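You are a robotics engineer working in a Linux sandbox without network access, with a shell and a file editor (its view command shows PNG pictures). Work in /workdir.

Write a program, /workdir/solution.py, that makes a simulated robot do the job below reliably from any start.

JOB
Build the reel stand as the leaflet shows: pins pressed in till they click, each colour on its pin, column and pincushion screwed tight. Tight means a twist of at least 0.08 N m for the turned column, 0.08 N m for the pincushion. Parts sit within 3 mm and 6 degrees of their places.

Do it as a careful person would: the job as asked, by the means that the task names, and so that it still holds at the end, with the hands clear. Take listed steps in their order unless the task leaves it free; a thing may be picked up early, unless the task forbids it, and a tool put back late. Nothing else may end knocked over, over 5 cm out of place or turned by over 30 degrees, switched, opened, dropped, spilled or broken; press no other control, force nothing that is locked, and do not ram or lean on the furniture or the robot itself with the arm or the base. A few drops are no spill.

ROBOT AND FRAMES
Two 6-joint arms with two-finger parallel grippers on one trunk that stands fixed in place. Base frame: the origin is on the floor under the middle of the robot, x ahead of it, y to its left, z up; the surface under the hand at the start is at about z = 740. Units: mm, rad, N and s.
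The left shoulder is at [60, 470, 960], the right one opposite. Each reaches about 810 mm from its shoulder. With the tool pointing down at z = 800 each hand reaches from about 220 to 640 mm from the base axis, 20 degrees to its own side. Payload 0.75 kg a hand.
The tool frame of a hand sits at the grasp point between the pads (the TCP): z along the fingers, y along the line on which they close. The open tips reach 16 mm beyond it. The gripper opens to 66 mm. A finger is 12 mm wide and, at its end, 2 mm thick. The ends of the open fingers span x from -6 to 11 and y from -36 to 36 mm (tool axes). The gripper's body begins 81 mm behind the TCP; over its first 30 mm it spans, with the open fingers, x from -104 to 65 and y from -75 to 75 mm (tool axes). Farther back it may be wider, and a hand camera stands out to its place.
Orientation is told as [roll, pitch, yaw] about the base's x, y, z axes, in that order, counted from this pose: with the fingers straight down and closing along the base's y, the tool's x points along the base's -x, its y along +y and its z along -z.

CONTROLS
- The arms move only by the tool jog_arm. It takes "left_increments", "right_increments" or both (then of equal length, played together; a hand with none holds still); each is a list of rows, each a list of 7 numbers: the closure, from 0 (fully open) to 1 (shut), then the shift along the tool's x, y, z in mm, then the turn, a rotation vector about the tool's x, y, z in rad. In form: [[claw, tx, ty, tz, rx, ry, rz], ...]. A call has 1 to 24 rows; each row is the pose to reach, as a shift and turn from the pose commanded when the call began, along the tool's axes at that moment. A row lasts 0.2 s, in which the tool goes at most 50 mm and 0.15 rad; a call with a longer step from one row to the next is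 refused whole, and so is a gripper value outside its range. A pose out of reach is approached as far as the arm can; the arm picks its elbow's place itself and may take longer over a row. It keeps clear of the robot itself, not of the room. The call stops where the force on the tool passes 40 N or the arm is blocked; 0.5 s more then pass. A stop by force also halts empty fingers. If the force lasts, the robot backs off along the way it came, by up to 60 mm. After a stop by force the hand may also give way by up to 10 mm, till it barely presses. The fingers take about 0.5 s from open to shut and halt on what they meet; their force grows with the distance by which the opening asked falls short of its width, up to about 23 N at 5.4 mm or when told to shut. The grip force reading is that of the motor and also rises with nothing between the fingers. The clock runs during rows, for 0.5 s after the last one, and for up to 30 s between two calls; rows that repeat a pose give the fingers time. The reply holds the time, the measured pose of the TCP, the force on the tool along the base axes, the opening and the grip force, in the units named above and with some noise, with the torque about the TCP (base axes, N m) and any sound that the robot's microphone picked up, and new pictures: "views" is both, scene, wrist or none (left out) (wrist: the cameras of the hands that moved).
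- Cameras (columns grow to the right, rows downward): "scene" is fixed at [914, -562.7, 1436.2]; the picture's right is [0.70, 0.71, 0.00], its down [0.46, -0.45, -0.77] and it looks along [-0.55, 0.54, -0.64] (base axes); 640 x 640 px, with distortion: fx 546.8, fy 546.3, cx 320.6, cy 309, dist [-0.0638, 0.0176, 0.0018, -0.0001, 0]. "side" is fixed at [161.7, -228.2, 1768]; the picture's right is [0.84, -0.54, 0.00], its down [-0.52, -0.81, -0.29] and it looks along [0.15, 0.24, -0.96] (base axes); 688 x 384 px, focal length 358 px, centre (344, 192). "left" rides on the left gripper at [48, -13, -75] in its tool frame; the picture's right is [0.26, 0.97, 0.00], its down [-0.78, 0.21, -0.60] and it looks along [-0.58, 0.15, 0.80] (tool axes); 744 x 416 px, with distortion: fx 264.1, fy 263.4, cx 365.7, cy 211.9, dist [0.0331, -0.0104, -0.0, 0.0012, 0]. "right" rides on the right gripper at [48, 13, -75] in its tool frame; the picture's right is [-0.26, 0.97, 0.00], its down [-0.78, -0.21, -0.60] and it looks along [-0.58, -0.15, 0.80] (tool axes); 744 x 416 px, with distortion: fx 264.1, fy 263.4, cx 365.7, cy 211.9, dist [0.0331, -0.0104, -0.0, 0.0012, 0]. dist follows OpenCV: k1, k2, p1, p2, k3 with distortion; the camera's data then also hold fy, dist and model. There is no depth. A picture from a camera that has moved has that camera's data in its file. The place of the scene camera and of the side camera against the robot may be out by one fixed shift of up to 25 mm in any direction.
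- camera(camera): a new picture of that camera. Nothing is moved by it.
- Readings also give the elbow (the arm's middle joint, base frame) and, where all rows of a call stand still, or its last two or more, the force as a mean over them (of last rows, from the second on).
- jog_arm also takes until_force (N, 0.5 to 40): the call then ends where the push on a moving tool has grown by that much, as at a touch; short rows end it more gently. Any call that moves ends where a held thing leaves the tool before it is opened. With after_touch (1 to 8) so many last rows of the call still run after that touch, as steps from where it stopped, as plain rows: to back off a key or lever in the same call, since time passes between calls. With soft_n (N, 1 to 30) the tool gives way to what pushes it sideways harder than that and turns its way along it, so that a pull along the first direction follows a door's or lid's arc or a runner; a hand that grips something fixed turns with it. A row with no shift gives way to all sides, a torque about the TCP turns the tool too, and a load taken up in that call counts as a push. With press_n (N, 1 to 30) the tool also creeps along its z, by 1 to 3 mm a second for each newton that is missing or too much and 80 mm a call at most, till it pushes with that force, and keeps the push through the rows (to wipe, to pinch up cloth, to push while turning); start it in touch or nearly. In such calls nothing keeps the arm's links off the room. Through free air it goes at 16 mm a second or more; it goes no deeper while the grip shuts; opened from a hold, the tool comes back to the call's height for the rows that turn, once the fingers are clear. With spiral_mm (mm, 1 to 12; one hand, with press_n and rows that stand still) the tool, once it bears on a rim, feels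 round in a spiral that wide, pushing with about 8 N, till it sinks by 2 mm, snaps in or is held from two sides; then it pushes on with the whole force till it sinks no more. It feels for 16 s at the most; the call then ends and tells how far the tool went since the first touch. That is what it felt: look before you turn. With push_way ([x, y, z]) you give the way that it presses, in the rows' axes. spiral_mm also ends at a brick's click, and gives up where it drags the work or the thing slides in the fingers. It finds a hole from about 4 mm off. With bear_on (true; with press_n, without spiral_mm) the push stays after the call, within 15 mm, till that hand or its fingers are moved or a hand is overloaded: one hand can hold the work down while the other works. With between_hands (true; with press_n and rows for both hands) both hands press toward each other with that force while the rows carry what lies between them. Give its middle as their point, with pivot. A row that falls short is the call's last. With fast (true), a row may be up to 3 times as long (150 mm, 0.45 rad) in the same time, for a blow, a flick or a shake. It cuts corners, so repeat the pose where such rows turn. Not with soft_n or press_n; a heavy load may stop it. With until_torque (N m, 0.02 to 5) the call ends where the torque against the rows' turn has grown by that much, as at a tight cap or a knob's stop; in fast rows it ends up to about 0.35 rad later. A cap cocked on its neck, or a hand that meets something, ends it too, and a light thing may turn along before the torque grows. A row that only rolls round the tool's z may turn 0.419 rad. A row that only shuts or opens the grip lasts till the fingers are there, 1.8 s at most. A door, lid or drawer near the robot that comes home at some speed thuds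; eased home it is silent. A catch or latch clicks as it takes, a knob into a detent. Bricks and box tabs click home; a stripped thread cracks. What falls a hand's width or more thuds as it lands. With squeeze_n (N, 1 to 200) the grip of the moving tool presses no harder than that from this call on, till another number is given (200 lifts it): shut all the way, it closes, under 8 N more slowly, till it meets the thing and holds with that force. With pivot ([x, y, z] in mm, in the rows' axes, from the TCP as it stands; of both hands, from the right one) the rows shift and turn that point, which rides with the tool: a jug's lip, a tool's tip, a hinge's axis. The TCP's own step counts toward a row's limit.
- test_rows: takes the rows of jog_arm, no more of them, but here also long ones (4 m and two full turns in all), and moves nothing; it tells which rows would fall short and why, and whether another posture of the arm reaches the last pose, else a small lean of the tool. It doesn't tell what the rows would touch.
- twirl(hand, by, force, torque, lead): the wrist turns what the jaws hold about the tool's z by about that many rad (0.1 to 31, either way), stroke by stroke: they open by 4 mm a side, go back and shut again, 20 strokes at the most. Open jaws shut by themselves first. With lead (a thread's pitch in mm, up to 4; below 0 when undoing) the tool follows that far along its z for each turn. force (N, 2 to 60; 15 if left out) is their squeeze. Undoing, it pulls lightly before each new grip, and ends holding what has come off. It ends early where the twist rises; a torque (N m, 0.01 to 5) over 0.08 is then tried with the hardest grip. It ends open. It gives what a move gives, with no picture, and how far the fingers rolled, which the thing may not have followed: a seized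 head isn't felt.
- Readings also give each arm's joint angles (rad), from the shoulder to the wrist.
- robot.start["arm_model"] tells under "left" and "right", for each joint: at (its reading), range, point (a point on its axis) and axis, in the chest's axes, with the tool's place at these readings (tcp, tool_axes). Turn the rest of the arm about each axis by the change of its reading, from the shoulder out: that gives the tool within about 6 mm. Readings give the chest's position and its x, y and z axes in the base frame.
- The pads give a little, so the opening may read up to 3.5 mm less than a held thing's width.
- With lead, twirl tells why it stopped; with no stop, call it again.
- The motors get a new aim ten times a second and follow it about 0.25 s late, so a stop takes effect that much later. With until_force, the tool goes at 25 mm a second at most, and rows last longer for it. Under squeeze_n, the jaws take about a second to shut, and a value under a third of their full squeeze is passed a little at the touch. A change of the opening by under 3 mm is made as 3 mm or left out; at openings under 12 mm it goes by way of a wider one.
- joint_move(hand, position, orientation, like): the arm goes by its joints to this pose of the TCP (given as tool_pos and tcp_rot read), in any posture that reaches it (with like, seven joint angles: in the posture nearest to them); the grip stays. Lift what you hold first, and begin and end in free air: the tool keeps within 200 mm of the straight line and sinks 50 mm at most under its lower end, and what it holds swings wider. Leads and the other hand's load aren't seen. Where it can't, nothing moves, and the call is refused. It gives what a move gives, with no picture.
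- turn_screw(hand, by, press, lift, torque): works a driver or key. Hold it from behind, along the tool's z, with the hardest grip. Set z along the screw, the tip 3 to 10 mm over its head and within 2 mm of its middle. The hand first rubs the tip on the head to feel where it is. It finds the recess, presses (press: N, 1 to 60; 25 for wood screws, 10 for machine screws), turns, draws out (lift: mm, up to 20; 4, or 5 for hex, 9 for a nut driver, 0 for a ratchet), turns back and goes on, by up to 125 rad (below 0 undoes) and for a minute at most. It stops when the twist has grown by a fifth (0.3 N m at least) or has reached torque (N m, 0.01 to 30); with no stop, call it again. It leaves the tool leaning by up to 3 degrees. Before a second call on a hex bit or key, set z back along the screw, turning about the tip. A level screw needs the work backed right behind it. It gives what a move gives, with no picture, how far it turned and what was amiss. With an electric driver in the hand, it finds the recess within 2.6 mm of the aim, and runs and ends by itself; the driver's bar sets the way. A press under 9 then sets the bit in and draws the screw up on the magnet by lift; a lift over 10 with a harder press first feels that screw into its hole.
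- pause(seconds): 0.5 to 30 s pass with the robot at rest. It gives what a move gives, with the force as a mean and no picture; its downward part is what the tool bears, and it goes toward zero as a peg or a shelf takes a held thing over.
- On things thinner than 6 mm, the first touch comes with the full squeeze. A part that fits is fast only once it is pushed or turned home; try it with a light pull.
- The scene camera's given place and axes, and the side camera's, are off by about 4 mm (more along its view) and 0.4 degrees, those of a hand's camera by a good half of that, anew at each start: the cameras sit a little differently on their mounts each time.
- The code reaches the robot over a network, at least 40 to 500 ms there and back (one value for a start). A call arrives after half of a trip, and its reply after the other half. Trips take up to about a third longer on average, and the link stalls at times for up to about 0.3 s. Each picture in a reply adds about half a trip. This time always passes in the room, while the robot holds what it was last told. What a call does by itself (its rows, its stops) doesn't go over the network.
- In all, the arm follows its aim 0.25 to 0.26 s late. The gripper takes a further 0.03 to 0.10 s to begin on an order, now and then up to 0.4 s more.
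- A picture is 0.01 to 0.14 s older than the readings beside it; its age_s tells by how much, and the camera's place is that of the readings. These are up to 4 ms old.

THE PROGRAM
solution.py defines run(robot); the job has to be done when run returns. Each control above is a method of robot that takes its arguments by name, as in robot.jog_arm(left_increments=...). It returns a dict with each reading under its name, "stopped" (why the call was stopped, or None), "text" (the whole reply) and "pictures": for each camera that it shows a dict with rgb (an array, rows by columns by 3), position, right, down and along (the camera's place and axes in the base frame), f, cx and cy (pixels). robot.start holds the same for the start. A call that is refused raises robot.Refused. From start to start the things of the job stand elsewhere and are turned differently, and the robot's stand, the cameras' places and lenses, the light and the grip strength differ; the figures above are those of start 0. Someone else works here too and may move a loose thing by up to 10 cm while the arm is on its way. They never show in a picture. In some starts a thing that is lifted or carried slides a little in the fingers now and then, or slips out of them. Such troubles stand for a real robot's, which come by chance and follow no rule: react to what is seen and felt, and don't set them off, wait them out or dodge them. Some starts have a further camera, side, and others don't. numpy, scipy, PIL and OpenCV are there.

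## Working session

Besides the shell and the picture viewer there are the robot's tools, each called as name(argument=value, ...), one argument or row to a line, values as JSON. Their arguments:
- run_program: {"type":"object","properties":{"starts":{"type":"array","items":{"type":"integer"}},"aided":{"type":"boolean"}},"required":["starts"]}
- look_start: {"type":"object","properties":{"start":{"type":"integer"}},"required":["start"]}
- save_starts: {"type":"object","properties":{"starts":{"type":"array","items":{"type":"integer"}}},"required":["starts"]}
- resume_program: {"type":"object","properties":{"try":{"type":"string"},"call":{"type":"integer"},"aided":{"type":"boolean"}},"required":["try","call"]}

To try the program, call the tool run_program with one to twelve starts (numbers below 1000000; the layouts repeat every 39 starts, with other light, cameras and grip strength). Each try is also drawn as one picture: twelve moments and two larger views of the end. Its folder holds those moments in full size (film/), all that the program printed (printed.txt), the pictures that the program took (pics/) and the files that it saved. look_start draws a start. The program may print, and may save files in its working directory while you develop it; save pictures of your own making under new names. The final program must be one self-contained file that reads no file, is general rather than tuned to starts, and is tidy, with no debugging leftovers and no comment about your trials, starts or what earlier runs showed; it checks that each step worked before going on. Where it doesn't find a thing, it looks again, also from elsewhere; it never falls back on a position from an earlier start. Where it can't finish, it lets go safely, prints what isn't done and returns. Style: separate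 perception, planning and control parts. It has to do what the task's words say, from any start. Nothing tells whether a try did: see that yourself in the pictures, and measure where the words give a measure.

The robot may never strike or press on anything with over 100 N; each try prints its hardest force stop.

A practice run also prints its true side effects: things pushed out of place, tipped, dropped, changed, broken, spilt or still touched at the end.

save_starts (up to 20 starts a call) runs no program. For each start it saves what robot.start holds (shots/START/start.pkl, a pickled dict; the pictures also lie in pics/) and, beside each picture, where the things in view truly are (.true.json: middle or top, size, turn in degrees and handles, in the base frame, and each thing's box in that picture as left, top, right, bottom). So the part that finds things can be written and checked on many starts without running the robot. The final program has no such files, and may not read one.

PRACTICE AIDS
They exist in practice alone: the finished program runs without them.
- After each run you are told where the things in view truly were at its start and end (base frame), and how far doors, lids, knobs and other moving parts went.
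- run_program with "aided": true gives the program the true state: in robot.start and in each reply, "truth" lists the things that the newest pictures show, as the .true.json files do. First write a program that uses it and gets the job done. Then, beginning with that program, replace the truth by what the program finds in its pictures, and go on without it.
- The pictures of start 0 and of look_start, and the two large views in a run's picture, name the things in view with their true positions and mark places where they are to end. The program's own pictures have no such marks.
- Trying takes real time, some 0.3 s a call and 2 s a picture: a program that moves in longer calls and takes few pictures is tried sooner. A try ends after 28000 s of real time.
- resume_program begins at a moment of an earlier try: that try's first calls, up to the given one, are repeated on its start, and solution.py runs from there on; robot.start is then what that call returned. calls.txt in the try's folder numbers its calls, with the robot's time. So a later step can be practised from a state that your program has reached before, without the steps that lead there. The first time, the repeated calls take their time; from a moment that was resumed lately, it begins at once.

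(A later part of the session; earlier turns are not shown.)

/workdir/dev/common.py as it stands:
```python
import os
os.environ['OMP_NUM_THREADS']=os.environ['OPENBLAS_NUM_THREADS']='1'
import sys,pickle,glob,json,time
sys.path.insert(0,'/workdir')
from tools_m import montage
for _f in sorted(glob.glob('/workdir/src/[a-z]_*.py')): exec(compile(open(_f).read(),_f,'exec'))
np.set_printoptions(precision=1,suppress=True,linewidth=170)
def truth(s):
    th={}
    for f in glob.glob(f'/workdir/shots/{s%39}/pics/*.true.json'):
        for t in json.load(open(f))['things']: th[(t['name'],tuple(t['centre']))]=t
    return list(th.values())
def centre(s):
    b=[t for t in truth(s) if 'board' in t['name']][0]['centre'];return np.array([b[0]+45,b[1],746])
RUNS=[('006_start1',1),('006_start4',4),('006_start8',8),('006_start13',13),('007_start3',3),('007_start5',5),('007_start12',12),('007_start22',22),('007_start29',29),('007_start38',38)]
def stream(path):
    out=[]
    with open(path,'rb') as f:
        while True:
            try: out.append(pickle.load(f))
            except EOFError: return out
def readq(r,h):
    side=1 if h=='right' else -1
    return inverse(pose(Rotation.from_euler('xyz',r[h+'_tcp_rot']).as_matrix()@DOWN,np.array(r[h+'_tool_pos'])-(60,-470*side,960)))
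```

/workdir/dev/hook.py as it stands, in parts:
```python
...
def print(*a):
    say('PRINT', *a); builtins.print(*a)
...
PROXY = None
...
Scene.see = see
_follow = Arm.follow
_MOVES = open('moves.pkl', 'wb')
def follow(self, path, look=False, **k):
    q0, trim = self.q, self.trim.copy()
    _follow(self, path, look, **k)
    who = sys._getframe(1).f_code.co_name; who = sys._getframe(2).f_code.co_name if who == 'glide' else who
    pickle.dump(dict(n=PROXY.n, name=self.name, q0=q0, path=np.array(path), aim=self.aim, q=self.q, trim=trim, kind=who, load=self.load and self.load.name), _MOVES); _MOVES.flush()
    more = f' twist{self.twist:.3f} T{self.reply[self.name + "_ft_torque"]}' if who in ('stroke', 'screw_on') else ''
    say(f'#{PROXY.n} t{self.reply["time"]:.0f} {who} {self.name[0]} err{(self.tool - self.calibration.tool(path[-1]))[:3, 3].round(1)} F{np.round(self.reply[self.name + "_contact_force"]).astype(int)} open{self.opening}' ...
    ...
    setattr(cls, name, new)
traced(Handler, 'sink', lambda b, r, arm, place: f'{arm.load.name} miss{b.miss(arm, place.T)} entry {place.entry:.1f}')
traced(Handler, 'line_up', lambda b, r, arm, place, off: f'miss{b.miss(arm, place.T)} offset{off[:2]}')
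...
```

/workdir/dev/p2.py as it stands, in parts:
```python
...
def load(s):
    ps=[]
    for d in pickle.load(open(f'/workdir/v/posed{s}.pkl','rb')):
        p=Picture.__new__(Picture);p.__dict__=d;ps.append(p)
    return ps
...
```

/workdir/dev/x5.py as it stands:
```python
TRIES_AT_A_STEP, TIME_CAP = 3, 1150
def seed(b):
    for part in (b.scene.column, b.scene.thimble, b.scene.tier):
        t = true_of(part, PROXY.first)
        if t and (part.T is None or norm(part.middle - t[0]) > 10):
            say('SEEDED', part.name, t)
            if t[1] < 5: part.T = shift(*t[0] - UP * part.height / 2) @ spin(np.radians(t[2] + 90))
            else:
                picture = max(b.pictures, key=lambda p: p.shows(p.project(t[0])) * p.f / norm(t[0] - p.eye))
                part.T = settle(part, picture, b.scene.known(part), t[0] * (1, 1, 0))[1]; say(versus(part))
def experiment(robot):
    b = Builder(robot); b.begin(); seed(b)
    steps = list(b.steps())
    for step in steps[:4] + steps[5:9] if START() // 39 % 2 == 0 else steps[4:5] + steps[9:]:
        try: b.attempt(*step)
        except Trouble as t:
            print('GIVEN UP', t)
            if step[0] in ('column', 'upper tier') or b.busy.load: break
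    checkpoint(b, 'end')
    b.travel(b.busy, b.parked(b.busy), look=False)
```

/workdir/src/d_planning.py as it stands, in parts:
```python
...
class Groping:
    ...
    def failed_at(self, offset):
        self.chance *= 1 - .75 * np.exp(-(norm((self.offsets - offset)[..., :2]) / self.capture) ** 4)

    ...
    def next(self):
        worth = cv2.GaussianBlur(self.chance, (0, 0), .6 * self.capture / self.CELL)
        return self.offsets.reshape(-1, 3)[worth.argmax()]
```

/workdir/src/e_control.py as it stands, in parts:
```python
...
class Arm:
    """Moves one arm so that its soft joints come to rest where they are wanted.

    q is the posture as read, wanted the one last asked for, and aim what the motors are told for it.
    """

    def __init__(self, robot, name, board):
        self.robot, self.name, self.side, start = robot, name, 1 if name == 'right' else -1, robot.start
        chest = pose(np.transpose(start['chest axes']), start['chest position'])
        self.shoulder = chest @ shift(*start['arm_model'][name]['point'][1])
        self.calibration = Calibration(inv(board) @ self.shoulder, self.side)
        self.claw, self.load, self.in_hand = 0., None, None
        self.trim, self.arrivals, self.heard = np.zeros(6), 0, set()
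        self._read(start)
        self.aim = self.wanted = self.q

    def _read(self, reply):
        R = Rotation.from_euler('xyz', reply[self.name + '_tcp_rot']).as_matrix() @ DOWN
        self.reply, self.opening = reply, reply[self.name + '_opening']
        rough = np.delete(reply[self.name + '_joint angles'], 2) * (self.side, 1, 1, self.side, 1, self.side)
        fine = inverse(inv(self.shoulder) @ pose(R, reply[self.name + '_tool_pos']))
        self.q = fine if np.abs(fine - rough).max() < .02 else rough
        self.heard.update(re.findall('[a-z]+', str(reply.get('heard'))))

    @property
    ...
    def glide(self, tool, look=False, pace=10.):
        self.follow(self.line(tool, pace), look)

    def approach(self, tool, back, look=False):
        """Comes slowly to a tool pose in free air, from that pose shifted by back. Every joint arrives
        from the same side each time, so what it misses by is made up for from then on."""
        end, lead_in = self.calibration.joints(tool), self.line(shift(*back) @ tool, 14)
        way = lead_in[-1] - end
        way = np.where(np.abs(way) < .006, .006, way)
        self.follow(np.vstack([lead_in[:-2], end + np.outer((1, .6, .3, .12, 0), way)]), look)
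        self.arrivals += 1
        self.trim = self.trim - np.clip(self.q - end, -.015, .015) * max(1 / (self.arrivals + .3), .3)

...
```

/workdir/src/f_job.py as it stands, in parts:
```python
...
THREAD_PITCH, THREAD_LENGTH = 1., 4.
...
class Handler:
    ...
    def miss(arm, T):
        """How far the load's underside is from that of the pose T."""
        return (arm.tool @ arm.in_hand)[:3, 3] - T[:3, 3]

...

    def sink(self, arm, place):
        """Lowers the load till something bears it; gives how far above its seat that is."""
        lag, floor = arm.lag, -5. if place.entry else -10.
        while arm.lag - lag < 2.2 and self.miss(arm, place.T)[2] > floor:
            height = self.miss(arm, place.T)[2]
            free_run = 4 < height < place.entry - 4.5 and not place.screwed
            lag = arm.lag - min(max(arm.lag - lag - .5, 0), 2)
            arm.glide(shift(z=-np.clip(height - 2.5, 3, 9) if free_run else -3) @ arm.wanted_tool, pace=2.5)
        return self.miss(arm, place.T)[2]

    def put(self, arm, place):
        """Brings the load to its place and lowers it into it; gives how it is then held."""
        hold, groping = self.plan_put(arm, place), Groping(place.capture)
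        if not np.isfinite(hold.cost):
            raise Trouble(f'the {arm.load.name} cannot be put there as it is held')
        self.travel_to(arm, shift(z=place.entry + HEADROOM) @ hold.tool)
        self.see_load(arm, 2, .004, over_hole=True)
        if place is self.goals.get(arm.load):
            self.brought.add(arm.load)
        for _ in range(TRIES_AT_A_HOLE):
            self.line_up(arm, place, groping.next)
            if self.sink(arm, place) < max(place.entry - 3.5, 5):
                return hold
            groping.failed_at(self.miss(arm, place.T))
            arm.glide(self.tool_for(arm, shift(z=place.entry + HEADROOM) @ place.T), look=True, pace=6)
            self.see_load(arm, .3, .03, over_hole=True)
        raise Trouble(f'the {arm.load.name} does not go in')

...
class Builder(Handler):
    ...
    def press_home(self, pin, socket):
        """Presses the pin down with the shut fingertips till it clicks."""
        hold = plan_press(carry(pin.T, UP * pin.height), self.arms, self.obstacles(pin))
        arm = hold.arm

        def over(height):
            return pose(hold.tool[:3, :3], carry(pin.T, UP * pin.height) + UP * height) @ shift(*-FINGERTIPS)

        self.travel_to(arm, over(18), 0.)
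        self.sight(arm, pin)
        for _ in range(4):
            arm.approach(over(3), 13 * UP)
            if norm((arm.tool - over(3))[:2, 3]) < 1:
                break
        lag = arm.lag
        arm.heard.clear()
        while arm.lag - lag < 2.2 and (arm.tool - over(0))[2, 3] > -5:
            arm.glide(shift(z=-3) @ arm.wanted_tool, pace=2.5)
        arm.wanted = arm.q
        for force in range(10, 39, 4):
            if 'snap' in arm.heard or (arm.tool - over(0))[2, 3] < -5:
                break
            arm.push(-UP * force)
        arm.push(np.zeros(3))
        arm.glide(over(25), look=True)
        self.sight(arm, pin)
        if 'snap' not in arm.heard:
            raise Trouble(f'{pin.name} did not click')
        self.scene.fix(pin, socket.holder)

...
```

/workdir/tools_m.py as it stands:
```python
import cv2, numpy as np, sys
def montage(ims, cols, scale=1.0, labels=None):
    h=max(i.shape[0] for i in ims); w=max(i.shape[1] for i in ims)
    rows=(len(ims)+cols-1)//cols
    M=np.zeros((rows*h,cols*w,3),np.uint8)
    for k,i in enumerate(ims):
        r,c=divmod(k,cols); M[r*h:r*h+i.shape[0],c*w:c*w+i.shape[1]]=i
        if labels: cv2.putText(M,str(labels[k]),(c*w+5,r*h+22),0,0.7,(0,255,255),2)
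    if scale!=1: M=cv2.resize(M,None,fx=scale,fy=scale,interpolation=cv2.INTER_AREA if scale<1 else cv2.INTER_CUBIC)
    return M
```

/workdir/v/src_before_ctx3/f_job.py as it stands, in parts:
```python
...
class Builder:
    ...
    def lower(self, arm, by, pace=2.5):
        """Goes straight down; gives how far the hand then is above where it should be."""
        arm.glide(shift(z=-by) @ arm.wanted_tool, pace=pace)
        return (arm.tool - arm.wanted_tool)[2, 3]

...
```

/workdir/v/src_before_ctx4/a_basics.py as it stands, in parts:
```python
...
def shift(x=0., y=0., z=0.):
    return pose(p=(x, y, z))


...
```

```bash
cd /workdir; python - <<'P'
exec(open('/workdir/dev/common.py').read())
for c in stream('runs/016_start4/calls.pkl'):
    if c[0] in (227,228,229,230,231,265,266):
        r=c[3]; print(c[0],r['time'],r.get('heard'),r['right_contact_force'],r['right_tool_pos'],[ (t['name'][-4:],t['centre'],t['tilt']) for t in (r.get('truth') or {}).get('things',[]) if 'pin' in t['name'] or 'foot' in t['name']] if isinstance(r.get('truth'),dict) else [(t['name'][-4:],t['centre'],t['tilt']) for t in r.get('truth') or [] if 'l pin' in t['name'] or 'foot' in t['name']])
    if c[0]==230: print(r['text'][-600:])
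P
for r in runs/016*; do awk '/ sink [lr] /{match($0,/err\[[^]]*\]/); s=substr($0,RSTART+4,RLENGTH-5); n=split(s,a," "); printf "%s ", a[n]} / approach /{match($0,/err\[[^]]*\]/); s=substr($0,RSTART+4,RLENGTH-5); n=split(s,a," "); l=a[n]} />> line_up/{printf "(%s) ", l} />> sink/{print " => " $0}' $r/dev.log | sed 's/>> sink//; s/ [0-9.]*s$//'; done
```

```text
227 547.1 None [2.3, 1.8, 8.6] [501.0, -44.7, 837.1] [(' pin', [499.0, -136.0, 791.0], 0), (' pin', [589.0, -46.0, 791.0], 0), (' pin', [589.0, -136.0, 791.0], 0), (' pin', [499.0, -45.0, 792.0], 2)]
228 548.6 None [2.8, 2.4, 12.8] [501.4, -44.4, 836.9] [(' pin', [499.0, -136.0, 791.0], 0), (' pin', [589.0, -46.0, 791.0], 0), (' pin', [589.0, -136.0, 791.0], 0), (' pin', [499.0, -45.0, 791.0], 3), ('foot', [544.0, -91.0, 760.0], 0)]
229 550.0 snap [1.6, 1.4, 18.4] [500.5, -46.4, 835.8] [(' pin', [499.0, -136.0, 791.0], 0), (' pin', [589.0, -46.0, 791.0], 0), (' pin', [589.0, -136.0, 791.0], 0), (' pin', [499.0, -46.0, 791.0], 0)]
230 551.6 pop [3.3, 4.3, -0.2] [501.9, -45.3, 836.6] [(' pin', [499.0, -136.0, 791.0], 0), (' pin', [589.0, -46.0, 791.0], 0), (' pin', [589.0, -136.0, 791.0], 0), (' pin', [499.0, -46.0, 790.0], 0), ('foot', [544.0, -91.0, 760.0], 0)]
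 angles: [0.148, -0.3, 0.0, 2.089, 0.002, 1.351, 0.15]
left_elbow: [29.0, 474.9, 1263.9]
right_tool_pos: [501.9, -45.3, 836.6]
right_tcp_rot: [0.012, -0.183, 0.796]
right_contact_force: [3.3, 4.3, -0.2]
right_mean force: [1.46, 1.49, 1.78]
right_ft_torque: [-0.02, 0.09, 0.03]
right_opening: 0.0
right_grasp_force: 22.5
right_joint angles: [0.759, 0.967, 0.0, 0.764, 0.019, 1.227, -0.042]
right_elbow: [263.9, -277.0, 1080.8]
right joints allow a turn about the tool's z of: [2.967, -2.967]
chest position: [-0.1, 0.0, 959.8]
chest axes: [[1.0, 0.0, 0.0], [0.0, 1.0, 0.0], [0.0, 0.0, 1.0]]
heard: pop
231 553.5 snap [-0.9, -1.2, -1.1] [500.6, -45.6, 863.1] [(' pin', [499.0, -136.0, 791.0], 0), (' pin', [589.0, -46.0, 791.0], 0), (' pin', [589.0, -136.0, 791.0], 0), (' pin', [499.0, -46.0, 790.0], 0), ('foot', [544.0, -91.0, 760.0], 0)]
265 646.6 pop [-0.3, -1.1, 0.2] [587.7, -48.5, 855.3] [(' pin', [499.0, -136.0, 791.0], 0), (' pin', [588.0, -46.0, 791.0], 1), (' pin', [589.0, -136.0, 791.0], 0), (' pin', [499.0, -46.0, 790.0], 0), ('foot', [544.0, -91.0, 760.0], 0)]
266 648.7 snap [1.9, 1.1, 1.6] [588.1, -48.4, 848.7] [(' pin', [499.0, -136.0, 791.0], 0), (' pin', [589.0, -46.0, 790.0], 0), (' pin', [589.0, -136.0, 791.0], 0), (' pin', [499.0, -46.0, 790.0], 0), ('foot', [544.0, -91.0, 760.0], 0)]
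(0.) 0. -0.3 -0.5 2.2  =>  pin 4 miss[ 0.88 -0.16  2.11] entry 8.9
(-0.1) -0. -0.6 0.6 1.3 4.2  =>  pin 3 miss[0.79 0.05 1.1 ] entry 8.9
(-0.2) 1.5 4.5  =>  pin 2 miss[ 1.59  1.11 10.36] entry 8.9
(-0.5) 1.2 4.2  =>  pin 2 miss[ 1.08  1.05 10.12] entry 8.9
(-0.4) -0.7 -0. -0. 1.4 4.2  =>  pin 2 miss[0.49 0.05 1.16] entry 8.9
(-2.5) 0.  =>  pin 1 miss[-0.12  0.17  8.91] entry 8.9
(0.5) 0.8 3.3  =>  pin 1 miss[-0.29 -0.42  9.16] entry 8.9
(2.6) -2.1 -1. -1.3 1.4  =>  pin 1 miss[ 0.35 -0.11  1.3 ] entry 8.9
(0.9) 0.2 -0. -0. 0.1 -0.9 -0.3 -1.4 -0.5 0.2 3.2  =>  green reel miss[ 0.89 -0.26  0.6 ] entry 48.1
(-0.6) -2.2 -1.9 -1.3 1.6  =>  column miss[-0.13 -0.51  4.54] entry 11.9
(1.1) 1.9 3.6 6.4  =>  pin 3 miss[1.09 0.18 9.35] entry 8.9
(-1.9) 0.3 3.3  =>  pin 3 miss[ 0.92 -0.64  9.21] entry 8.9
(-0.3) 1. 0.8 1.6 2.1 4.9  =>  pin 3 miss[ 0.81 -0.4   1.82] entry 8.9
(0.6) -0.4 -0.8 -0. 1.3 4.2  =>  pin 3 miss[ 0.69 -0.19  1.06] entry 8.9
(-0.6) 1.7  =>  pin 2 miss[ 0.45 -0.59 10.6 ] entry 8.9
(0.3) 0.5 -1. -1.2 1.6  =>  pin 2 miss[0.44 0.51 1.54] entry 8.9
(-0.2) 0.5 0.9 0.2 1.6 3.7  =>  pin 2 miss[0.96 0.9  0.59] entry 8.9
(2.) 1. 3.8  =>  pin 1 miss[0.35 0.25 9.71] entry 8.9
(-0.8) 2.1  =>  pin 1 miss[ 0.55 -2.54 10.99] entry 8.9
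(0.7) -1.9 -1.9 -1.2 1.8  =>  pin 1 miss[-0.05  0.17  1.65] entry 8.9
(0.7) -0.3 1.2 0.3 1.9 4.6  =>  pin 1 miss[ 0.26 -0.35  1.24] entry 8.9
(-2.5) -1.8 0.5  =>  pin 4 miss[0.34 0.17 6.41] entry 8.9
(-2.2) 1.2  =>  pin 4 miss[ 0.14 -0.86 10.09] entry 8.9
(0.5) 0.6 0.5 0.5 1.9 4.7  =>  pin 4 miss[0.93 0.11 1.61] entry 8.9
(-0.4) -0.5 2.5  =>  green reel miss[-1.88  1.13 -0.52] entry 0.0
(0.3) -1.1 -2.3 0.1  =>  green reel miss[ 0.07 -0.31 36.2 ] entry 48.1
(-1.6) -2.4 -1.7 -1.7 1.2  =>  column miss[ 0.14 -0.15  4.08] entry 11.9
(-0.5) 0.8 3.8  =>  column miss[ 0.47 -2.05 12.5 ] entry 11.9
(1.2) 0.2 -0.5 0. 2.2  =>  column miss[-0.07 -0.32  5.13] entry 11.9
(0.5) -1.8 -1.5 -0.7 1.4  =>  column miss[-0.39 -0.72  4.43] entry 11.9
(0.1) 0.3 0.7 -0.3 1.4 3.6  =>  pin 3 miss[ 0.96 -1.16  0.56] entry 8.9
(1.7) 2. 5.  =>  pin 4 miss[ 0.43 -1.16 10.91] entry 8.9
(1.2) 1. -1.5 -0.1 2.2  =>  pin 4 miss[0.37 0.75 2.11] entry 8.9
(0.3) 0.8 -0. -0.9 2.  =>  pin 2 miss[ 0.14 -0.53  1.87] entry 8.9
(-0.5) 0.4 0. -0.6 1.6 4.4  =>  pin 1 miss[ 0.66 -0.6   1.28] entry 8.9
(1.4) -0.8 0.1 -0.6 -0.8 0.6 0.6 0.9 1.8 1.9 4.6  =>  green reel miss[ 0.98 -1.5   0.2 ] entry 48.1
```

```bash
cd /workdir; python - <<'P'
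s=open('/workdir/src/f_job.py').read()
def sub(a,b):
    global s
    assert s.count(a)==1,(s.count(a),a); s=s.replace(a,b)
def between(a,b,new):
    global s
    i=s.index(a); j=s.index(b,i); s=s[:i]+new+s[j:]
between('    def sink(self','    def put(self','''    def sink(self, arm, place):
        """Lowers the load till something bears it; gives how far from its seat it then is."""
        while True:
            before = self.miss(arm, place.T)
            free_run = 4 < before[2] < place.entry - 4.5 and not place.screwed and arm.lag < 2
            borne = arm.lower(np.clip(before[2] - 2.5, 3, 9) if free_run else 3, expected=before[2] < 1.5)
            if borne or before[2] < -8:
                return np.r_[before[:2], self.miss(arm, place.T)[2]]

''')
sub('''            if self.sink(arm, place) < max(place.entry - 3.5, 5):
                return hold
            groping.failed_at(self.miss(arm, place.T))
''','''            miss = self.sink(arm, place)
            if miss[2] < (THREAD_LENGTH + 3 if place.screwed else 4.5):
                return hold
            groping.failed_at(miss)
''')
sub('''        lag = arm.lag
        arm.heard.clear()
        while arm.lag - lag < 2.2 and (arm.tool - over(0))[2, 3] > -5:
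            arm.glide(shift(z=-3) @ arm.wanted_tool, pace=2.5)
''','''        arm.latched = False
        while not arm.lower(3, expected=(arm.tool - over(0))[2, 3] < 1.5) and (arm.tool - over(0))[2, 3] > -5:
            pass
''')
sub("if 'snap' in arm.heard or","if arm.latched or")
sub("if 'snap' not in arm.heard:","if not arm.latched:")
open('/workdir/src/f_job.py','w').write(s)
s=open('/workdir/src/e_control.py').read()
sub("self.trim, self.arrivals, self.heard = np.zeros(6), 0, set()","self.trim, self.arrivals, self.latched = np.zeros(6), 0, None")
sub("""        self.heard.update(re.findall('[a-z]+', str(reply.get('heard'))))
""","""        for sound in re.findall('snap|click|pop', str(reply.get('heard'))):
            self.latched = sound != 'pop'
""")
sub('''    def approach(self, tool, back''','''    def lower(self, step, expected=False):
        """Goes down by step; tells whether the hand then bears on something, which takes less to tell
        where a touch is expected."""
        lag = self.lag
        self.glide(shift(z=-step) @ self.wanted_tool, pace=2.5)
        return self.lag > 5.5 or self.lag - lag > 2 and (expected or self.lag > 2.6)

    def approach(self, tool, back''')
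sub('''is the posture as read, wanted the one last asked for, and aim what the motors are told for it.
''','''is the posture as read, wanted the one last asked for, and aim what the motors are told for it.
    latched tells whether the last catch that was heard during its moves took or let go.
''')
open('/workdir/src/e_control.py','w').write(s)
s=open('/workdir/dev/hook.py').read()
sub("who = sys._getframe(1).f_code.co_name; who = sys._getframe(2).f_code.co_name if who == 'glide' else who","who = next(f.f_code.co_name for f in (sys._getframe(k) for k in (1, 2, 3)) if f.f_code.co_name not in ('glide', 'lower'))")
sub("f'{arm.load.name} miss{b.miss(arm, place.T)} entry","f'{arm.load.name} miss{r} entry")
sub(""" twist{self.twist:.3f} T{self.reply[self.name + "_ft_torque"]}' if who in ('stroke', 'screw_on')""",""" twist{self.twist:.2f} {others()}' if who in ('stroke',)""")
sub("_follow = Arm.follow","def others(): return ' '.join(f\"{t['name'][-6:]}:{t['yaw']:.0f}\" for t in PROXY.things if t['name'][-4:] in ('tier', 'foot', 'lumn', 'hion'))\n_follow = Arm.follow")
open('/workdir/dev/hook.py','w').write(s)
P
sed -i 's/for step in steps\[:4\] + steps\[5:9\] if/for step in steps[:9] if/; s/= 3, 1150/= 3, 1200/' dev/x5.py; ./build.sh dev/hook.py dev/x5.py
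```

```text
2105 solution.py
```

run_program(
  starts=[2,23,42,65,47,59,51,56],
  aided=true,
)

```text
start 2: the program ran to its end; ended at 1201 s after 462 calls; force stops 0; side effects: none; picture: runs/017_start2/film.png
truly, at the start (base frame, mm): large reel middle [307.0, 113.0, 767.0], turned 16.0 degrees; large reel middle [362.0, -1.0, 767.0], turned -102.0 degrees; large reel middle [461.0, 173.0, 767.0], turned 162.0 degrees; large reel middle [440.0, 77.0, 767.0], turned -153.0 degrees; small reel middle [622.0, -382.0, 756.0], turned -63.0 degrees; small reel middle [487.0, -558.0, 760.0], turned 30.0 degrees; small reel middle [314.0, -183.0, 760.0], turned 169.0 degrees; upper tier middle [386.0, -559.0, 765.0], turned -14.0 degrees; silver thimble middle [309.0, -248.0, 757.0], turned 88.0 degrees; reel pin middle [543.0, 125.0, 774.0], turned -90.0 degrees; reel pin middle [543.0, 70.0, 774.0], turned -90.0 degrees; reel pin middle [543.0, 15.0, 774.0], turned -90.0 degrees; reel pin middle [543.0, -40.0, 774.0], turned -90.0 degrees; turned column middle [548.0, -330.0, 807.0], turned -90.0 degrees; pincushion middle [364.0, -120.0, 766.0], turned 54.0 degrees; stand parts board middle [448.0, -190.0, 749.0], turned -90.0 degrees
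truly, at the end (base frame, mm): large reel middle [307.0, 113.0, 767.0], turned 16.0 degrees; large reel middle [362.0, -1.0, 767.0], turned -102.0 degrees; large reel middle [476.0, -337.0, 767.0], turned 143.0 degrees; large reel middle [537.0, -146.0, 793.0], turned 115.0 degrees; small reel middle [622.0, -382.0, 757.0], turned -63.0 degrees; small reel middle [487.0, -558.0, 760.0], turned 30.0 degrees; small reel middle [314.0, -183.0, 760.0], turned 169.0 degrees; upper tier middle [386.0, -559.0, 765.0], turned -14.0 degrees; silver thimble middle [309.0, -248.0, 757.0], turned 88.0 degrees; reel pin middle [543.0, 125.0, 774.0], turned -90.0 degrees; reel pin middle [448.0, -236.0, 791.0], turned 86.0 degrees; reel pin middle [538.0, -145.0, 790.0], turned -126.0 degrees; reel pin middle [538.0, -235.0, 791.0], turned -121.0 degrees; turned column middle [493.0, -191.0, 824.0], turned 47.0 degrees; pincushion middle [364.0, -120.0, 766.0], turned 54.0 degrees; stand foot middle [493.0, -191.0, 760.0], turned -90.0 degrees
pin for the blue reel: pin 1 did not click
pin for the yellow reel: the pin 3 does not go in
pin for the red reel: the pin 4 cannot be put there as it is held
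pin for the red reel: the pin 4 cannot be put there as it is held
pin for the red reel: the pin 4 cannot be put there as it is held
GIVEN UP pin for the red reel did not work out
blue reel: the blue reel cannot be brought over its place
read(getattr(self.robot, control)(**arguments))
               ~~~~~~~~~~~~~~~~~~~~~~~~~~~~^^^^^^^^^^^^^
  File "solution.py", line 1962, in call
    if s.last['time'] > globals().get('TIME_CAP', 3000) or os.path.exists('/workdir/STOP'): raise TimeoutError('cap')
                                                                                            ^^^^^^^^^^^^^^^^^^^^^^^^^
TimeoutError: cap

start 23: the program ran to its end; ended at 912 s after 326 calls; force stops 0; side effects: none; picture: runs/017_start23/film.png
truly, at the start (base frame, mm): large reel middle [449.0, 231.0, 767.0], turned -90.0 degrees; large reel middle [279.0, 210.0, 765.0], turned -138.0 degrees; large reel middle [481.0, 175.0, 767.0], turned -52.0 degrees; large reel middle [313.0, 337.0, 767.0], turned -29.0 degrees; small reel middle [326.0, -257.0, 760.0], turned -32.0 degrees; small reel middle [485.0, -400.0, 760.0], turned -70.0 degrees; small reel middle [352.0, -99.0, 760.0], turned 110.0 degrees; upper tier middle [328.0, -429.0, 764.0], turned 141.0 degrees; silver thimble middle [427.0, -198.0, 757.0], turned 180.0 degrees; reel pin middle [543.0, 275.0, 774.0], turned -90.0 degrees; reel pin middle [543.0, 220.0, 774.0], turned -90.0 degrees; reel pin middle [543.0, 165.0, 774.0], turned -90.0 degrees; reel pin middle [543.0, 110.0, 774.0], turned -90.0 degrees; turned column middle [548.0, -180.0, 807.0], turned -90.0 degrees; pincushion middle [378.0, 122.0, 766.0], turned -75.0 degrees; stand parts board middle [448.0, -40.0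, 749.0], turned -90.0 degrees
truly, at the end (base frame, mm): large reel middle [446.0, 3.0, 793.0], turned -69.0 degrees; large reel middle [445.0, -87.0, 793.0], turned -2.0 degrees; large reel middle [536.0, -86.0, 793.0], turned -67.0 degrees; large reel middle [537.0, 3.0, 793.0], turned -158.0 degrees; small reel middle [325.0, -257.0, 760.0], turned -32.0 degrees; small reel middle [484.0, -400.0, 760.0], turned -70.0 degrees; small reel middle [351.0, -99.0, 760.0], turned 110.0 degrees; upper tier middle [327.0, -429.0, 764.0], turned 141.0 degrees; silver thimble middle [426.0, -198.0, 757.0], turned 180.0 degrees; reel pin middle [446.0, 4.0, 791.0], turned -110.0 degrees; reel pin middle [445.0, -87.0, 791.0], turned -61.0 degrees; reel pin middle [536.0, 3.0, 790.0], turned -43.0 degrees; turned column middle [491.0, -41.0, 824.0], turned -31.0 degrees; pincushion middle [377.0, 122.0, 766.0], turned -75.0 degrees; teal stitched napkin middle [636.0, 552.0, 741.0], its own corners [[768.0, 430.0, 741.0], [759.0, 674.0, 742.0], [513.0, 668.0, 741.0], [521.0, 424.0, 743.0]], 100% lying open

start 42: the program ran to its end; ended at 321 s after 102 calls; force stops 0; side effects: none; picture: runs/017_start42/film.png
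truly, at the start (base frame, mm): large reel middle [401.0, 274.0, 767.0], turned -43.0 degrees; large reel middle [375.0, 179.0, 767.0], turned -95.0 degrees; large reel middle [490.0, 64.0, 767.0], turned 2.0 degrees; large reel middle [290.0, 265.0, 767.0], turned -63.0 degrees; small reel middle [435.0, -296.0, 760.0], turned -36.0 degrees; small reel middle [273.0, -403.0, 756.0], turned 88.0 degrees; small reel middle [265.0, -154.0, 751.0], turned -98.0 degrees; upper tier middle [362.0, -413.0, 765.0], turned 8.0 degrees; silver thimble middle [315.0, 20.0, 757.0], turned -19.0 degrees; reel pin middle [543.0, 225.0, 774.0], turned -90.0 degrees; reel pin middle [543.0, 170.0, 774.0], turned -90.0 degrees; reel pin middle [543.0, 115.0, 774.0], turned -90.0 degrees; reel pin middle [543.0, 60.0, 774.0], turned -90.0 degrees; turned column middle [548.0, -230.0, 807.0], turned -90.0 degrees; pincushion middle [376.0, -63.0, 766.0], turned 177.0 degrees; stand parts board middle [448.0, -90.0, 749.0], turned -90.0 degrees
truly, at the end (base frame, mm): large reel middle [401.0, 274.0, 767.0], turned -43.0 degrees; large reel middle [375.0, 179.0, 767.0], turned -95.0 degrees; large reel middle [490.0, 64.0, 767.0], turned 2.0 degrees; large reel middle [290.0, 265.0, 767.0], turned -63.0 degrees; small reel middle [435.0, -296.0, 760.0], turned -36.0 degrees; small reel middle [273.0, -403.0, 756.0], turned 88.0 degrees; small reel middle [265.0, -154.0, 751.0], turned -98.0 degrees; upper tier middle [362.0, -413.0, 765.0], turned 8.0 degrees; silver thimble middle [315.0, 20.0, 757.0], turned -19.0 degrees; reel pin middle [543.0, 225.0, 774.0], turned -90.0 degrees; reel pin middle [543.0, 170.0, 774.0], turned -90.0 degrees; reel pin middle [543.0, 115.0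, 774.0], turned -90.0 degrees; reel pin middle [543.0, 60.0, 774.0], turned -90.0 degrees; turned column middle [492.0, -91.0, 824.0], turned 48.0 degrees; pincushion middle [376.0, -63.0, 766.0], turned 177.0 degrees; teal stitched napkin middle [636.0, 502.0, 741.0], its own corners [[768.0, 380.0, 741.0], [759.0, 624.0, 742.0], [513.0, 618.0, 741.0], [521.0, 374.0, 743.0]], 100% lying open
upper tier: the upper tier lies otherwise than it seemed
upper tier: the upper tier lies otherwise than it seemed
upper tier: the upper tier lies otherwise than it seemed
GIVEN UP upper tier did not work out

start 65: the program ran to its end; ended at 761 s after 275 calls; force stops 0; side effects: none; picture: runs/017_start65/film.png
truly, at the start (base frame, mm): large reel middle [388.0, 237.0, 767.0], turned -90.0 degrees; large reel middle [374.0, 5.0, 767.0], turned -22.0 degrees; large reel middle [342.0, 137.0, 767.0], turned 38.0 degrees; large reel middle [455.0, 279.0, 767.0], turned -33.0 degrees; small reel middle [466.0, -490.0, 751.0], turned -173.0 degrees; small reel middle [485.0, -313.0, 760.0], turned -117.0 degrees; small reel middle [427.0, -143.0, 760.0], turned 93.0 degrees; upper tier middle [396.0, -349.0, 765.0], turned -169.0 degrees; silver thimble middle [348.0, -149.0, 757.0], turned -172.0 degrees; reel pin middle [593.0, 225.0, 774.0], turned -90.0 degrees; reel pin middle [593.0, 170.0, 774.0], turned -90.0 degrees; reel pin middle [593.0, 115.0, 774.0], turned -90.0 degrees; reel pin middle [593.0, 60.0, 774.0], turned -90.0 degrees; turned column middle [598.0, -230.0, 807.0], turned -90.0 degrees; pincushion middle [420.0, -83.0, 766.0], turned -111.0 degrees; stand parts board middle [498.0, -90.0, 749.0], turned -90.0 degrees
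truly, at the end (base frame, mm): large reel middle [388.0, 237.0, 767.0], turned -90.0 degrees; large reel middle [374.0, 5.0, 767.0], turned -22.0 degrees; large reel middle [342.0, 137.0, 767.0], turned 38.0 degrees; large reel middle [455.0, 279.0, 767.0], turned -33.0 degrees; small reel middle [514.0, -65.0, 858.0], turned -179.0 degrees; small reel middle [519.0, -117.0, 858.0], turned -140.0 degrees; small reel middle [570.0, -112.0, 858.0], turned -4.0 degrees; upper tier middle [543.0, -89.0, 857.0], turned -84.0 degrees; silver thimble middle [565.0, -60.0, 855.0], turned 112.0 degrees; reel pin middle [593.0, 225.0, 774.0], turned -90.0 degrees; reel pin middle [593.0, 170.0, 774.0], turned -90.0 degrees; reel pin middle [593.0, 115.0, 774.0], turned -90.0 degrees; reel pin middle [593.0, 60.0, 774.0], turned -90.0 degrees; turned column middle [543.0, -90.0, 824.0], turned -61.0 degrees; pincushion middle [543.0, -90.0, 896.0], turned -169.0 degrees

start 47: the program ran to its end; ended at 1091 s after 355 calls; force stops 0; side effects: none; picture: runs/017_start47/film.png
truly, at the start (base frame, mm): large reel middle [387.0, 357.0, 767.0], turned -14.0 degrees; large reel middle [294.0, 277.0, 767.0], turned 149.0 degrees; large reel middle [291.0, 4.0, 767.0], turned -113.0 degrees; large reel middle [494.0, 350.0, 767.0], turned 146.0 degrees; small reel middle [297.0, -263.0, 760.0], turned 143.0 degrees; small reel middle [333.0, -210.0, 760.0], turned 119.0 degrees; small reel middle [268.0, -192.0, 751.0], turned -74.0 degrees; upper tier middle [582.0, -314.0, 765.0], turned 117.0 degrees; silver thimble middle [499.0, -171.0, 757.0], turned 20.0 degrees; reel pin middle [543.0, 325.0, 774.0], turned -90.0 degrees; reel pin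 middle [543.0, 270.0, 774.0], turned -90.0 degrees; reel pin middle [543.0, 215.0, 774.0], turned -90.0 degrees; reel pin middle [543.0, 160.0, 774.0], turned -90.0 degrees; turned column middle [548.0, -130.0, 807.0], turned -90.0 degrees; pincushion middle [372.0, 161.0, 766.0], turned -84.0 degrees; stand parts board middle [448.0, 10.0, 749.0], turned -90.0 degrees
truly, at the end (base frame, mm): large reel middle [387.0, 357.0, 767.0], turned -14.0 degrees; large reel middle [294.0, 277.0, 767.0], turned 149.0 degrees; large reel middle [291.0, 4.0, 767.0], turned -113.0 degrees; large reel middle [494.0, 350.0, 767.0], turned 146.0 degrees; small reel middle [472.0, 39.0, 858.0], turned 18.0 degrees; small reel middle [465.0, -11.0, 858.0], turned 17.0 degrees; small reel middle [516.0, -18.0, 858.0], turned -60.0 degrees; upper tier middle [494.0, 11.0, 857.0], turned -98.0 degrees; silver thimble middle [523.0, 32.0, 855.0], turned 59.0 degrees; reel pin middle [543.0, 325.0, 774.0], turned -90.0 degrees; reel pin middle [543.0, 270.0, 774.0], turned -90.0 degrees; reel pin middle [543.0, 215.0, 774.0], turned -90.0 degrees; reel pin middle [543.0, 160.0, 774.0], turned -90.0 degrees; turned column middle [494.0, 10.0, 824.0], turned -75.0 degrees; pincushion middle [494.0, 10.0, 896.0], turned -100.0 degrees; teal stitched napkin middle [636.0, 602.0, 741.0], its own corners [[768.0, 481.0, 741.0], [759.0, 725.0, 742.0], [512.0, 718.0, 741.0], [521.0, 475.0, 743.0]], 100% lying open
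upper tier: the right arm was stopped: stopped in row 7 (right hand): the held thing left the tool; the commanded pose is now the measured one
thimble: the thimble does not go in

start 59: the program ran to its end; ended at 410 s after 117 calls; force stops 0; side effects: none; picture: runs/017_start59/film.png
truly, at the start (base frame, mm): large reel middle [278.0, 105.0, 767.0], turned 43.0 degrees; large reel middle [373.0, 128.0, 767.0], turned -141.0 degrees; large reel middle [276.0, -151.0, 767.0], turned 121.0 degrees; large reel middle [326.0, 197.0, 767.0], turned 70.0 degrees; small reel middle [423.0, -374.0, 760.0], turned -28.0 degrees; small reel middle [350.0, -439.0, 760.0], turned -11.0 degrees; small reel middle [281.0, -228.0, 760.0], turned -128.0 degrees; upper tier middle [488.0, -495.0, 765.0], turned 9.0 degrees; silver thimble middle [451.0, 1.0, 757.0], turned -43.0 degrees; reel pin middle [493.0, 175.0, 774.0], turned -90.0 degrees; reel pin middle [493.0, 120.0, 774.0], turned -90.0 degrees; reel pin middle [493.0, 65.0, 774.0], turned -90.0 degrees; reel pin middle [493.0, 10.0, 774.0], turned -90.0 degrees; turned column middle [498.0, -280.0, 807.0], turned -90.0 degrees; pincushion middle [319.0, -63.0, 766.0], turned 88.0 degrees; stand parts board middle [398.0, -140.0, 749.0], turned -90.0 degrees
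truly, at the end (base frame, mm): large reel middle [278.0, 105.0, 767.0], turned 43.0 degrees; large reel middle [373.0, 128.0, 767.0], turned -141.0 degrees; large reel middle [276.0, -151.0, 767.0], turned 121.0 degrees; large reel middle [326.0, 197.0, 767.0], turned 70.0 degrees; small reel middle [423.0, -374.0, 760.0], turned -28.0 degrees; small reel middle [350.0, -439.0, 760.0], turned -11.0 degrees; small reel middle [281.0, -228.0, 760.0], turned -128.0 degrees; upper tier middle [488.0, -495.0, 765.0], turned 9.0 degrees; silver thimble middle [451.0, 1.0, 757.0], turned -43.0 degrees; reel pin middle [493.0, 175.0, 774.0], turned -90.0 degrees; reel pin middle [493.0, 120.0, 774.0], turned -90.0 degrees; reel pin middle [493.0, 65.0, 774.0], turned -90.0 degrees; reel pin middle [493.0, 10.0, 774.0], turned -90.0 degrees; turned column middle [443.0, -141.0, 824.0], turned 60.0 degrees; pincushion middle [319.0, -63.0, 766.0], turned 88.0 degrees; teal stitched napkin middle [586.0, 452.0, 741.0], its own corners [[718.0, 330.0, 741.0], [709.0, 574.0, 742.0], [463.0, 568.0, 741.0], [471.0, 324.0, 743.0]], 100% lying open
upper tier: the upper tier lies otherwise than it seemed
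upper tier: the upper tier lies otherwise than it seemed
upper tier: the upper tier lies otherwise than it seemed
GIVEN UP upper tier did not work out

start 51: the program ran to its end; ended at 349 s after 120 calls; force stops 0; side effects: none; picture: runs/017_start51/film.png
truly, at the start (base frame, mm): large reel middle [436.0, 181.0, 767.0], turned -174.0 degrees; large reel middle [388.0, 322.0, 767.0], turned 78.0 degrees; large reel middle [286.0, 353.0, 764.0], turned 64.0 degrees; large reel middle [272.0, 247.0, 767.0], turned 90.0 degrees; small reel middle [399.0, -350.0, 760.0], turned -165.0 degrees; small reel middle [387.0, -286.0, 760.0], turned -78.0 degrees; small reel middle [282.0, 63.0, 760.0], turned 109.0 degrees; upper tier middle [544.0, -348.0, 765.0], turned -78.0 degrees; silver thimble middle [269.0, 117.0, 757.0], turned -88.0 degrees; reel pin middle [493.0, 275.0, 774.0], turned -90.0 degrees; reel pin middle [493.0, 220.0, 774.0], turned -90.0 degrees; reel pin middle [493.0, 165.0, 774.0], turned -90.0 degrees; reel pin middle [493.0, 110.0, 774.0], turned -90.0 degrees; turned column middle [498.0, -180.0, 807.0], turned -90.0 degrees; pincushion middle [335.0, 128.0, 766.0], turned -175.0 degrees; stand parts board middle [398.0, -40.0, 749.0], turned -90.0 degrees
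truly, at the end (base frame, mm): large reel middle [436.0, 181.0, 767.0], turned -175.0 degrees; large reel middle [388.0, 322.0, 767.0], turned 77.0 degrees; large reel middle [286.0, 353.0, 764.0], turned 64.0 degrees; large reel middle [272.0, 247.0, 767.0], turned 90.0 degrees; small reel middle [399.0, -350.0, 760.0], turned -165.0 degrees; small reel middle [387.0, -286.0, 760.0], turned -78.0 degrees; small reel middle [282.0, 63.0, 760.0], turned 109.0 degrees; upper tier middle [544.0, -348.0, 765.0], turned -78.0 degrees; silver thimble middle [269.0, 117.0, 757.0], turned -88.0 degrees; reel pin middle [493.0, 275.0, 774.0], turned -90.0 degrees; reel pin middle [493.0, 220.0, 774.0], turned -90.0 degrees; reel pin middle [493.0, 165.0, 774.0], turned -90.0 degrees; reel pin middle [493.0, 110.0, 774.0], turned -90.0 degrees; turned column middle [442.0, -41.0, 824.0], turned -15.0 degrees; pincushion middle [335.0, 128.0, 766.0], turned -175.0 degrees; teal stitched napkin middle [586.0, 552.0, 741.0], its own corners [[718.0, 430.0, 741.0], [709.0, 674.0, 742.0], [463.0, 668.0, 741.0], [471.0, 424.0, 743.0]], 100% lying open
upper tier: the upper tier lies otherwise than it seemed
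upper tier: the upper tier lies otherwise than it seemed
upper tier: the upper tier lies otherwise than it seemed
GIVEN UP upper tier did not work out

start 56: the program ran to its end; ended at 1036 s after 359 calls; force stops 0; side effects: none; picture: runs/017_start56/film.png
truly, at the start (base frame, mm): large reel middle [332.0, 143.0, 767.0], turned 95.0 degrees; large reel middle [431.0, 123.0, 767.0], turned 97.0 degrees; large reel middle [493.0, -70.0, 767.0], turned -114.0 degrees; large reel middle [278.0, 34.0, 765.0], turned -130.0 degrees; small reel middle [467.0, -564.0, 760.0], turned -118.0 degrees; small reel middle [563.0, -517.0, 760.0], turned 74.0 degrees; small reel middle [306.0, -152.0, 760.0], turned 169.0 degrees; upper tier middle [447.0, -454.0, 765.0], turned 116.0 degrees; silver thimble middle [623.0, -348.0, 749.0], turned -90.0 degrees; reel pin middle [543.0, 125.0, 774.0], turned -90.0 degrees; reel pin middle [543.0, 70.0, 774.0], turned -90.0 degrees; reel pin middle [543.0, 15.0, 774.0], turned -90.0 degrees; reel pin middle [543.0, -40.0, 774.0], turned -90.0 degrees; turned column middle [548.0, -330.0, 807.0], turned -90.0 degrees; pincushion middle [342.0, -214.0, 766.0], turned 125.0 degrees; stand parts board middle [448.0, -190.0, 749.0], turned -90.0 degrees
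truly, at the end (base frame, mm): large reel middle [332.0, 143.0, 767.0], turned 95.0 degrees; large reel middle [431.0, 123.0, 767.0], turned 97.0 degrees; large reel middle [493.0, -70.0, 767.0], turned -114.0 degrees; large reel middle [278.0, 34.0, 765.0], turned -130.0 degrees; small reel middle [453.0, -179.0, 860.0], turned -138.0 degrees; small reel middle [478.0, -225.0, 861.0], turned 118.0 degrees; small reel middle [524.0, -200.0, 863.0], turned 121.0 degrees; upper tier middle [489.0, -190.0, 860.0], turned -62.0 degrees; silver thimble middle [623.0, -348.0, 749.0], turned -90.0 degrees; reel pin middle [543.0, 125.0, 774.0], turned -90.0 degrees; reel pin middle [543.0, 70.0, 774.0], turned -90.0 degrees; reel pin middle [543.0, 15.0, 774.0], turned -90.0 degrees; reel pin middle [543.0, -40.0, 774.0], turned -90.0 degrees; turned column middle [490.0, -191.0, 827.0], turned 107.0 degrees; pincushion middle [487.0, -190.0, 899.0], turned -180.0 degrees; stand parts board middle [448.0, -190.0, 749.0], turned -90.0 degrees
column: the column cannot be brought over its place
column: the column does not go in
thimble: the thimble lies otherwise than it seemed
thimble: the thimble lies otherwise than it seemed
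thimble: the thimble lies otherwise than it seemed
GIVEN UP thimble did not work out
pincushion: the right arm was stopped: stopped in row 14 (right hand): the held thing left the tool; the commanded pose is now the measured one
pincushion: the right arm was stopped: stopped in row 22 (right hand): the held thing left the tool; the commanded pose is now the measured one
pincushion: the right arm was stopped: stopped in row 14 (right hand): the held thing left the tool; the commanded pose is now the measured one
GIVEN UP pincushion did not work out
```

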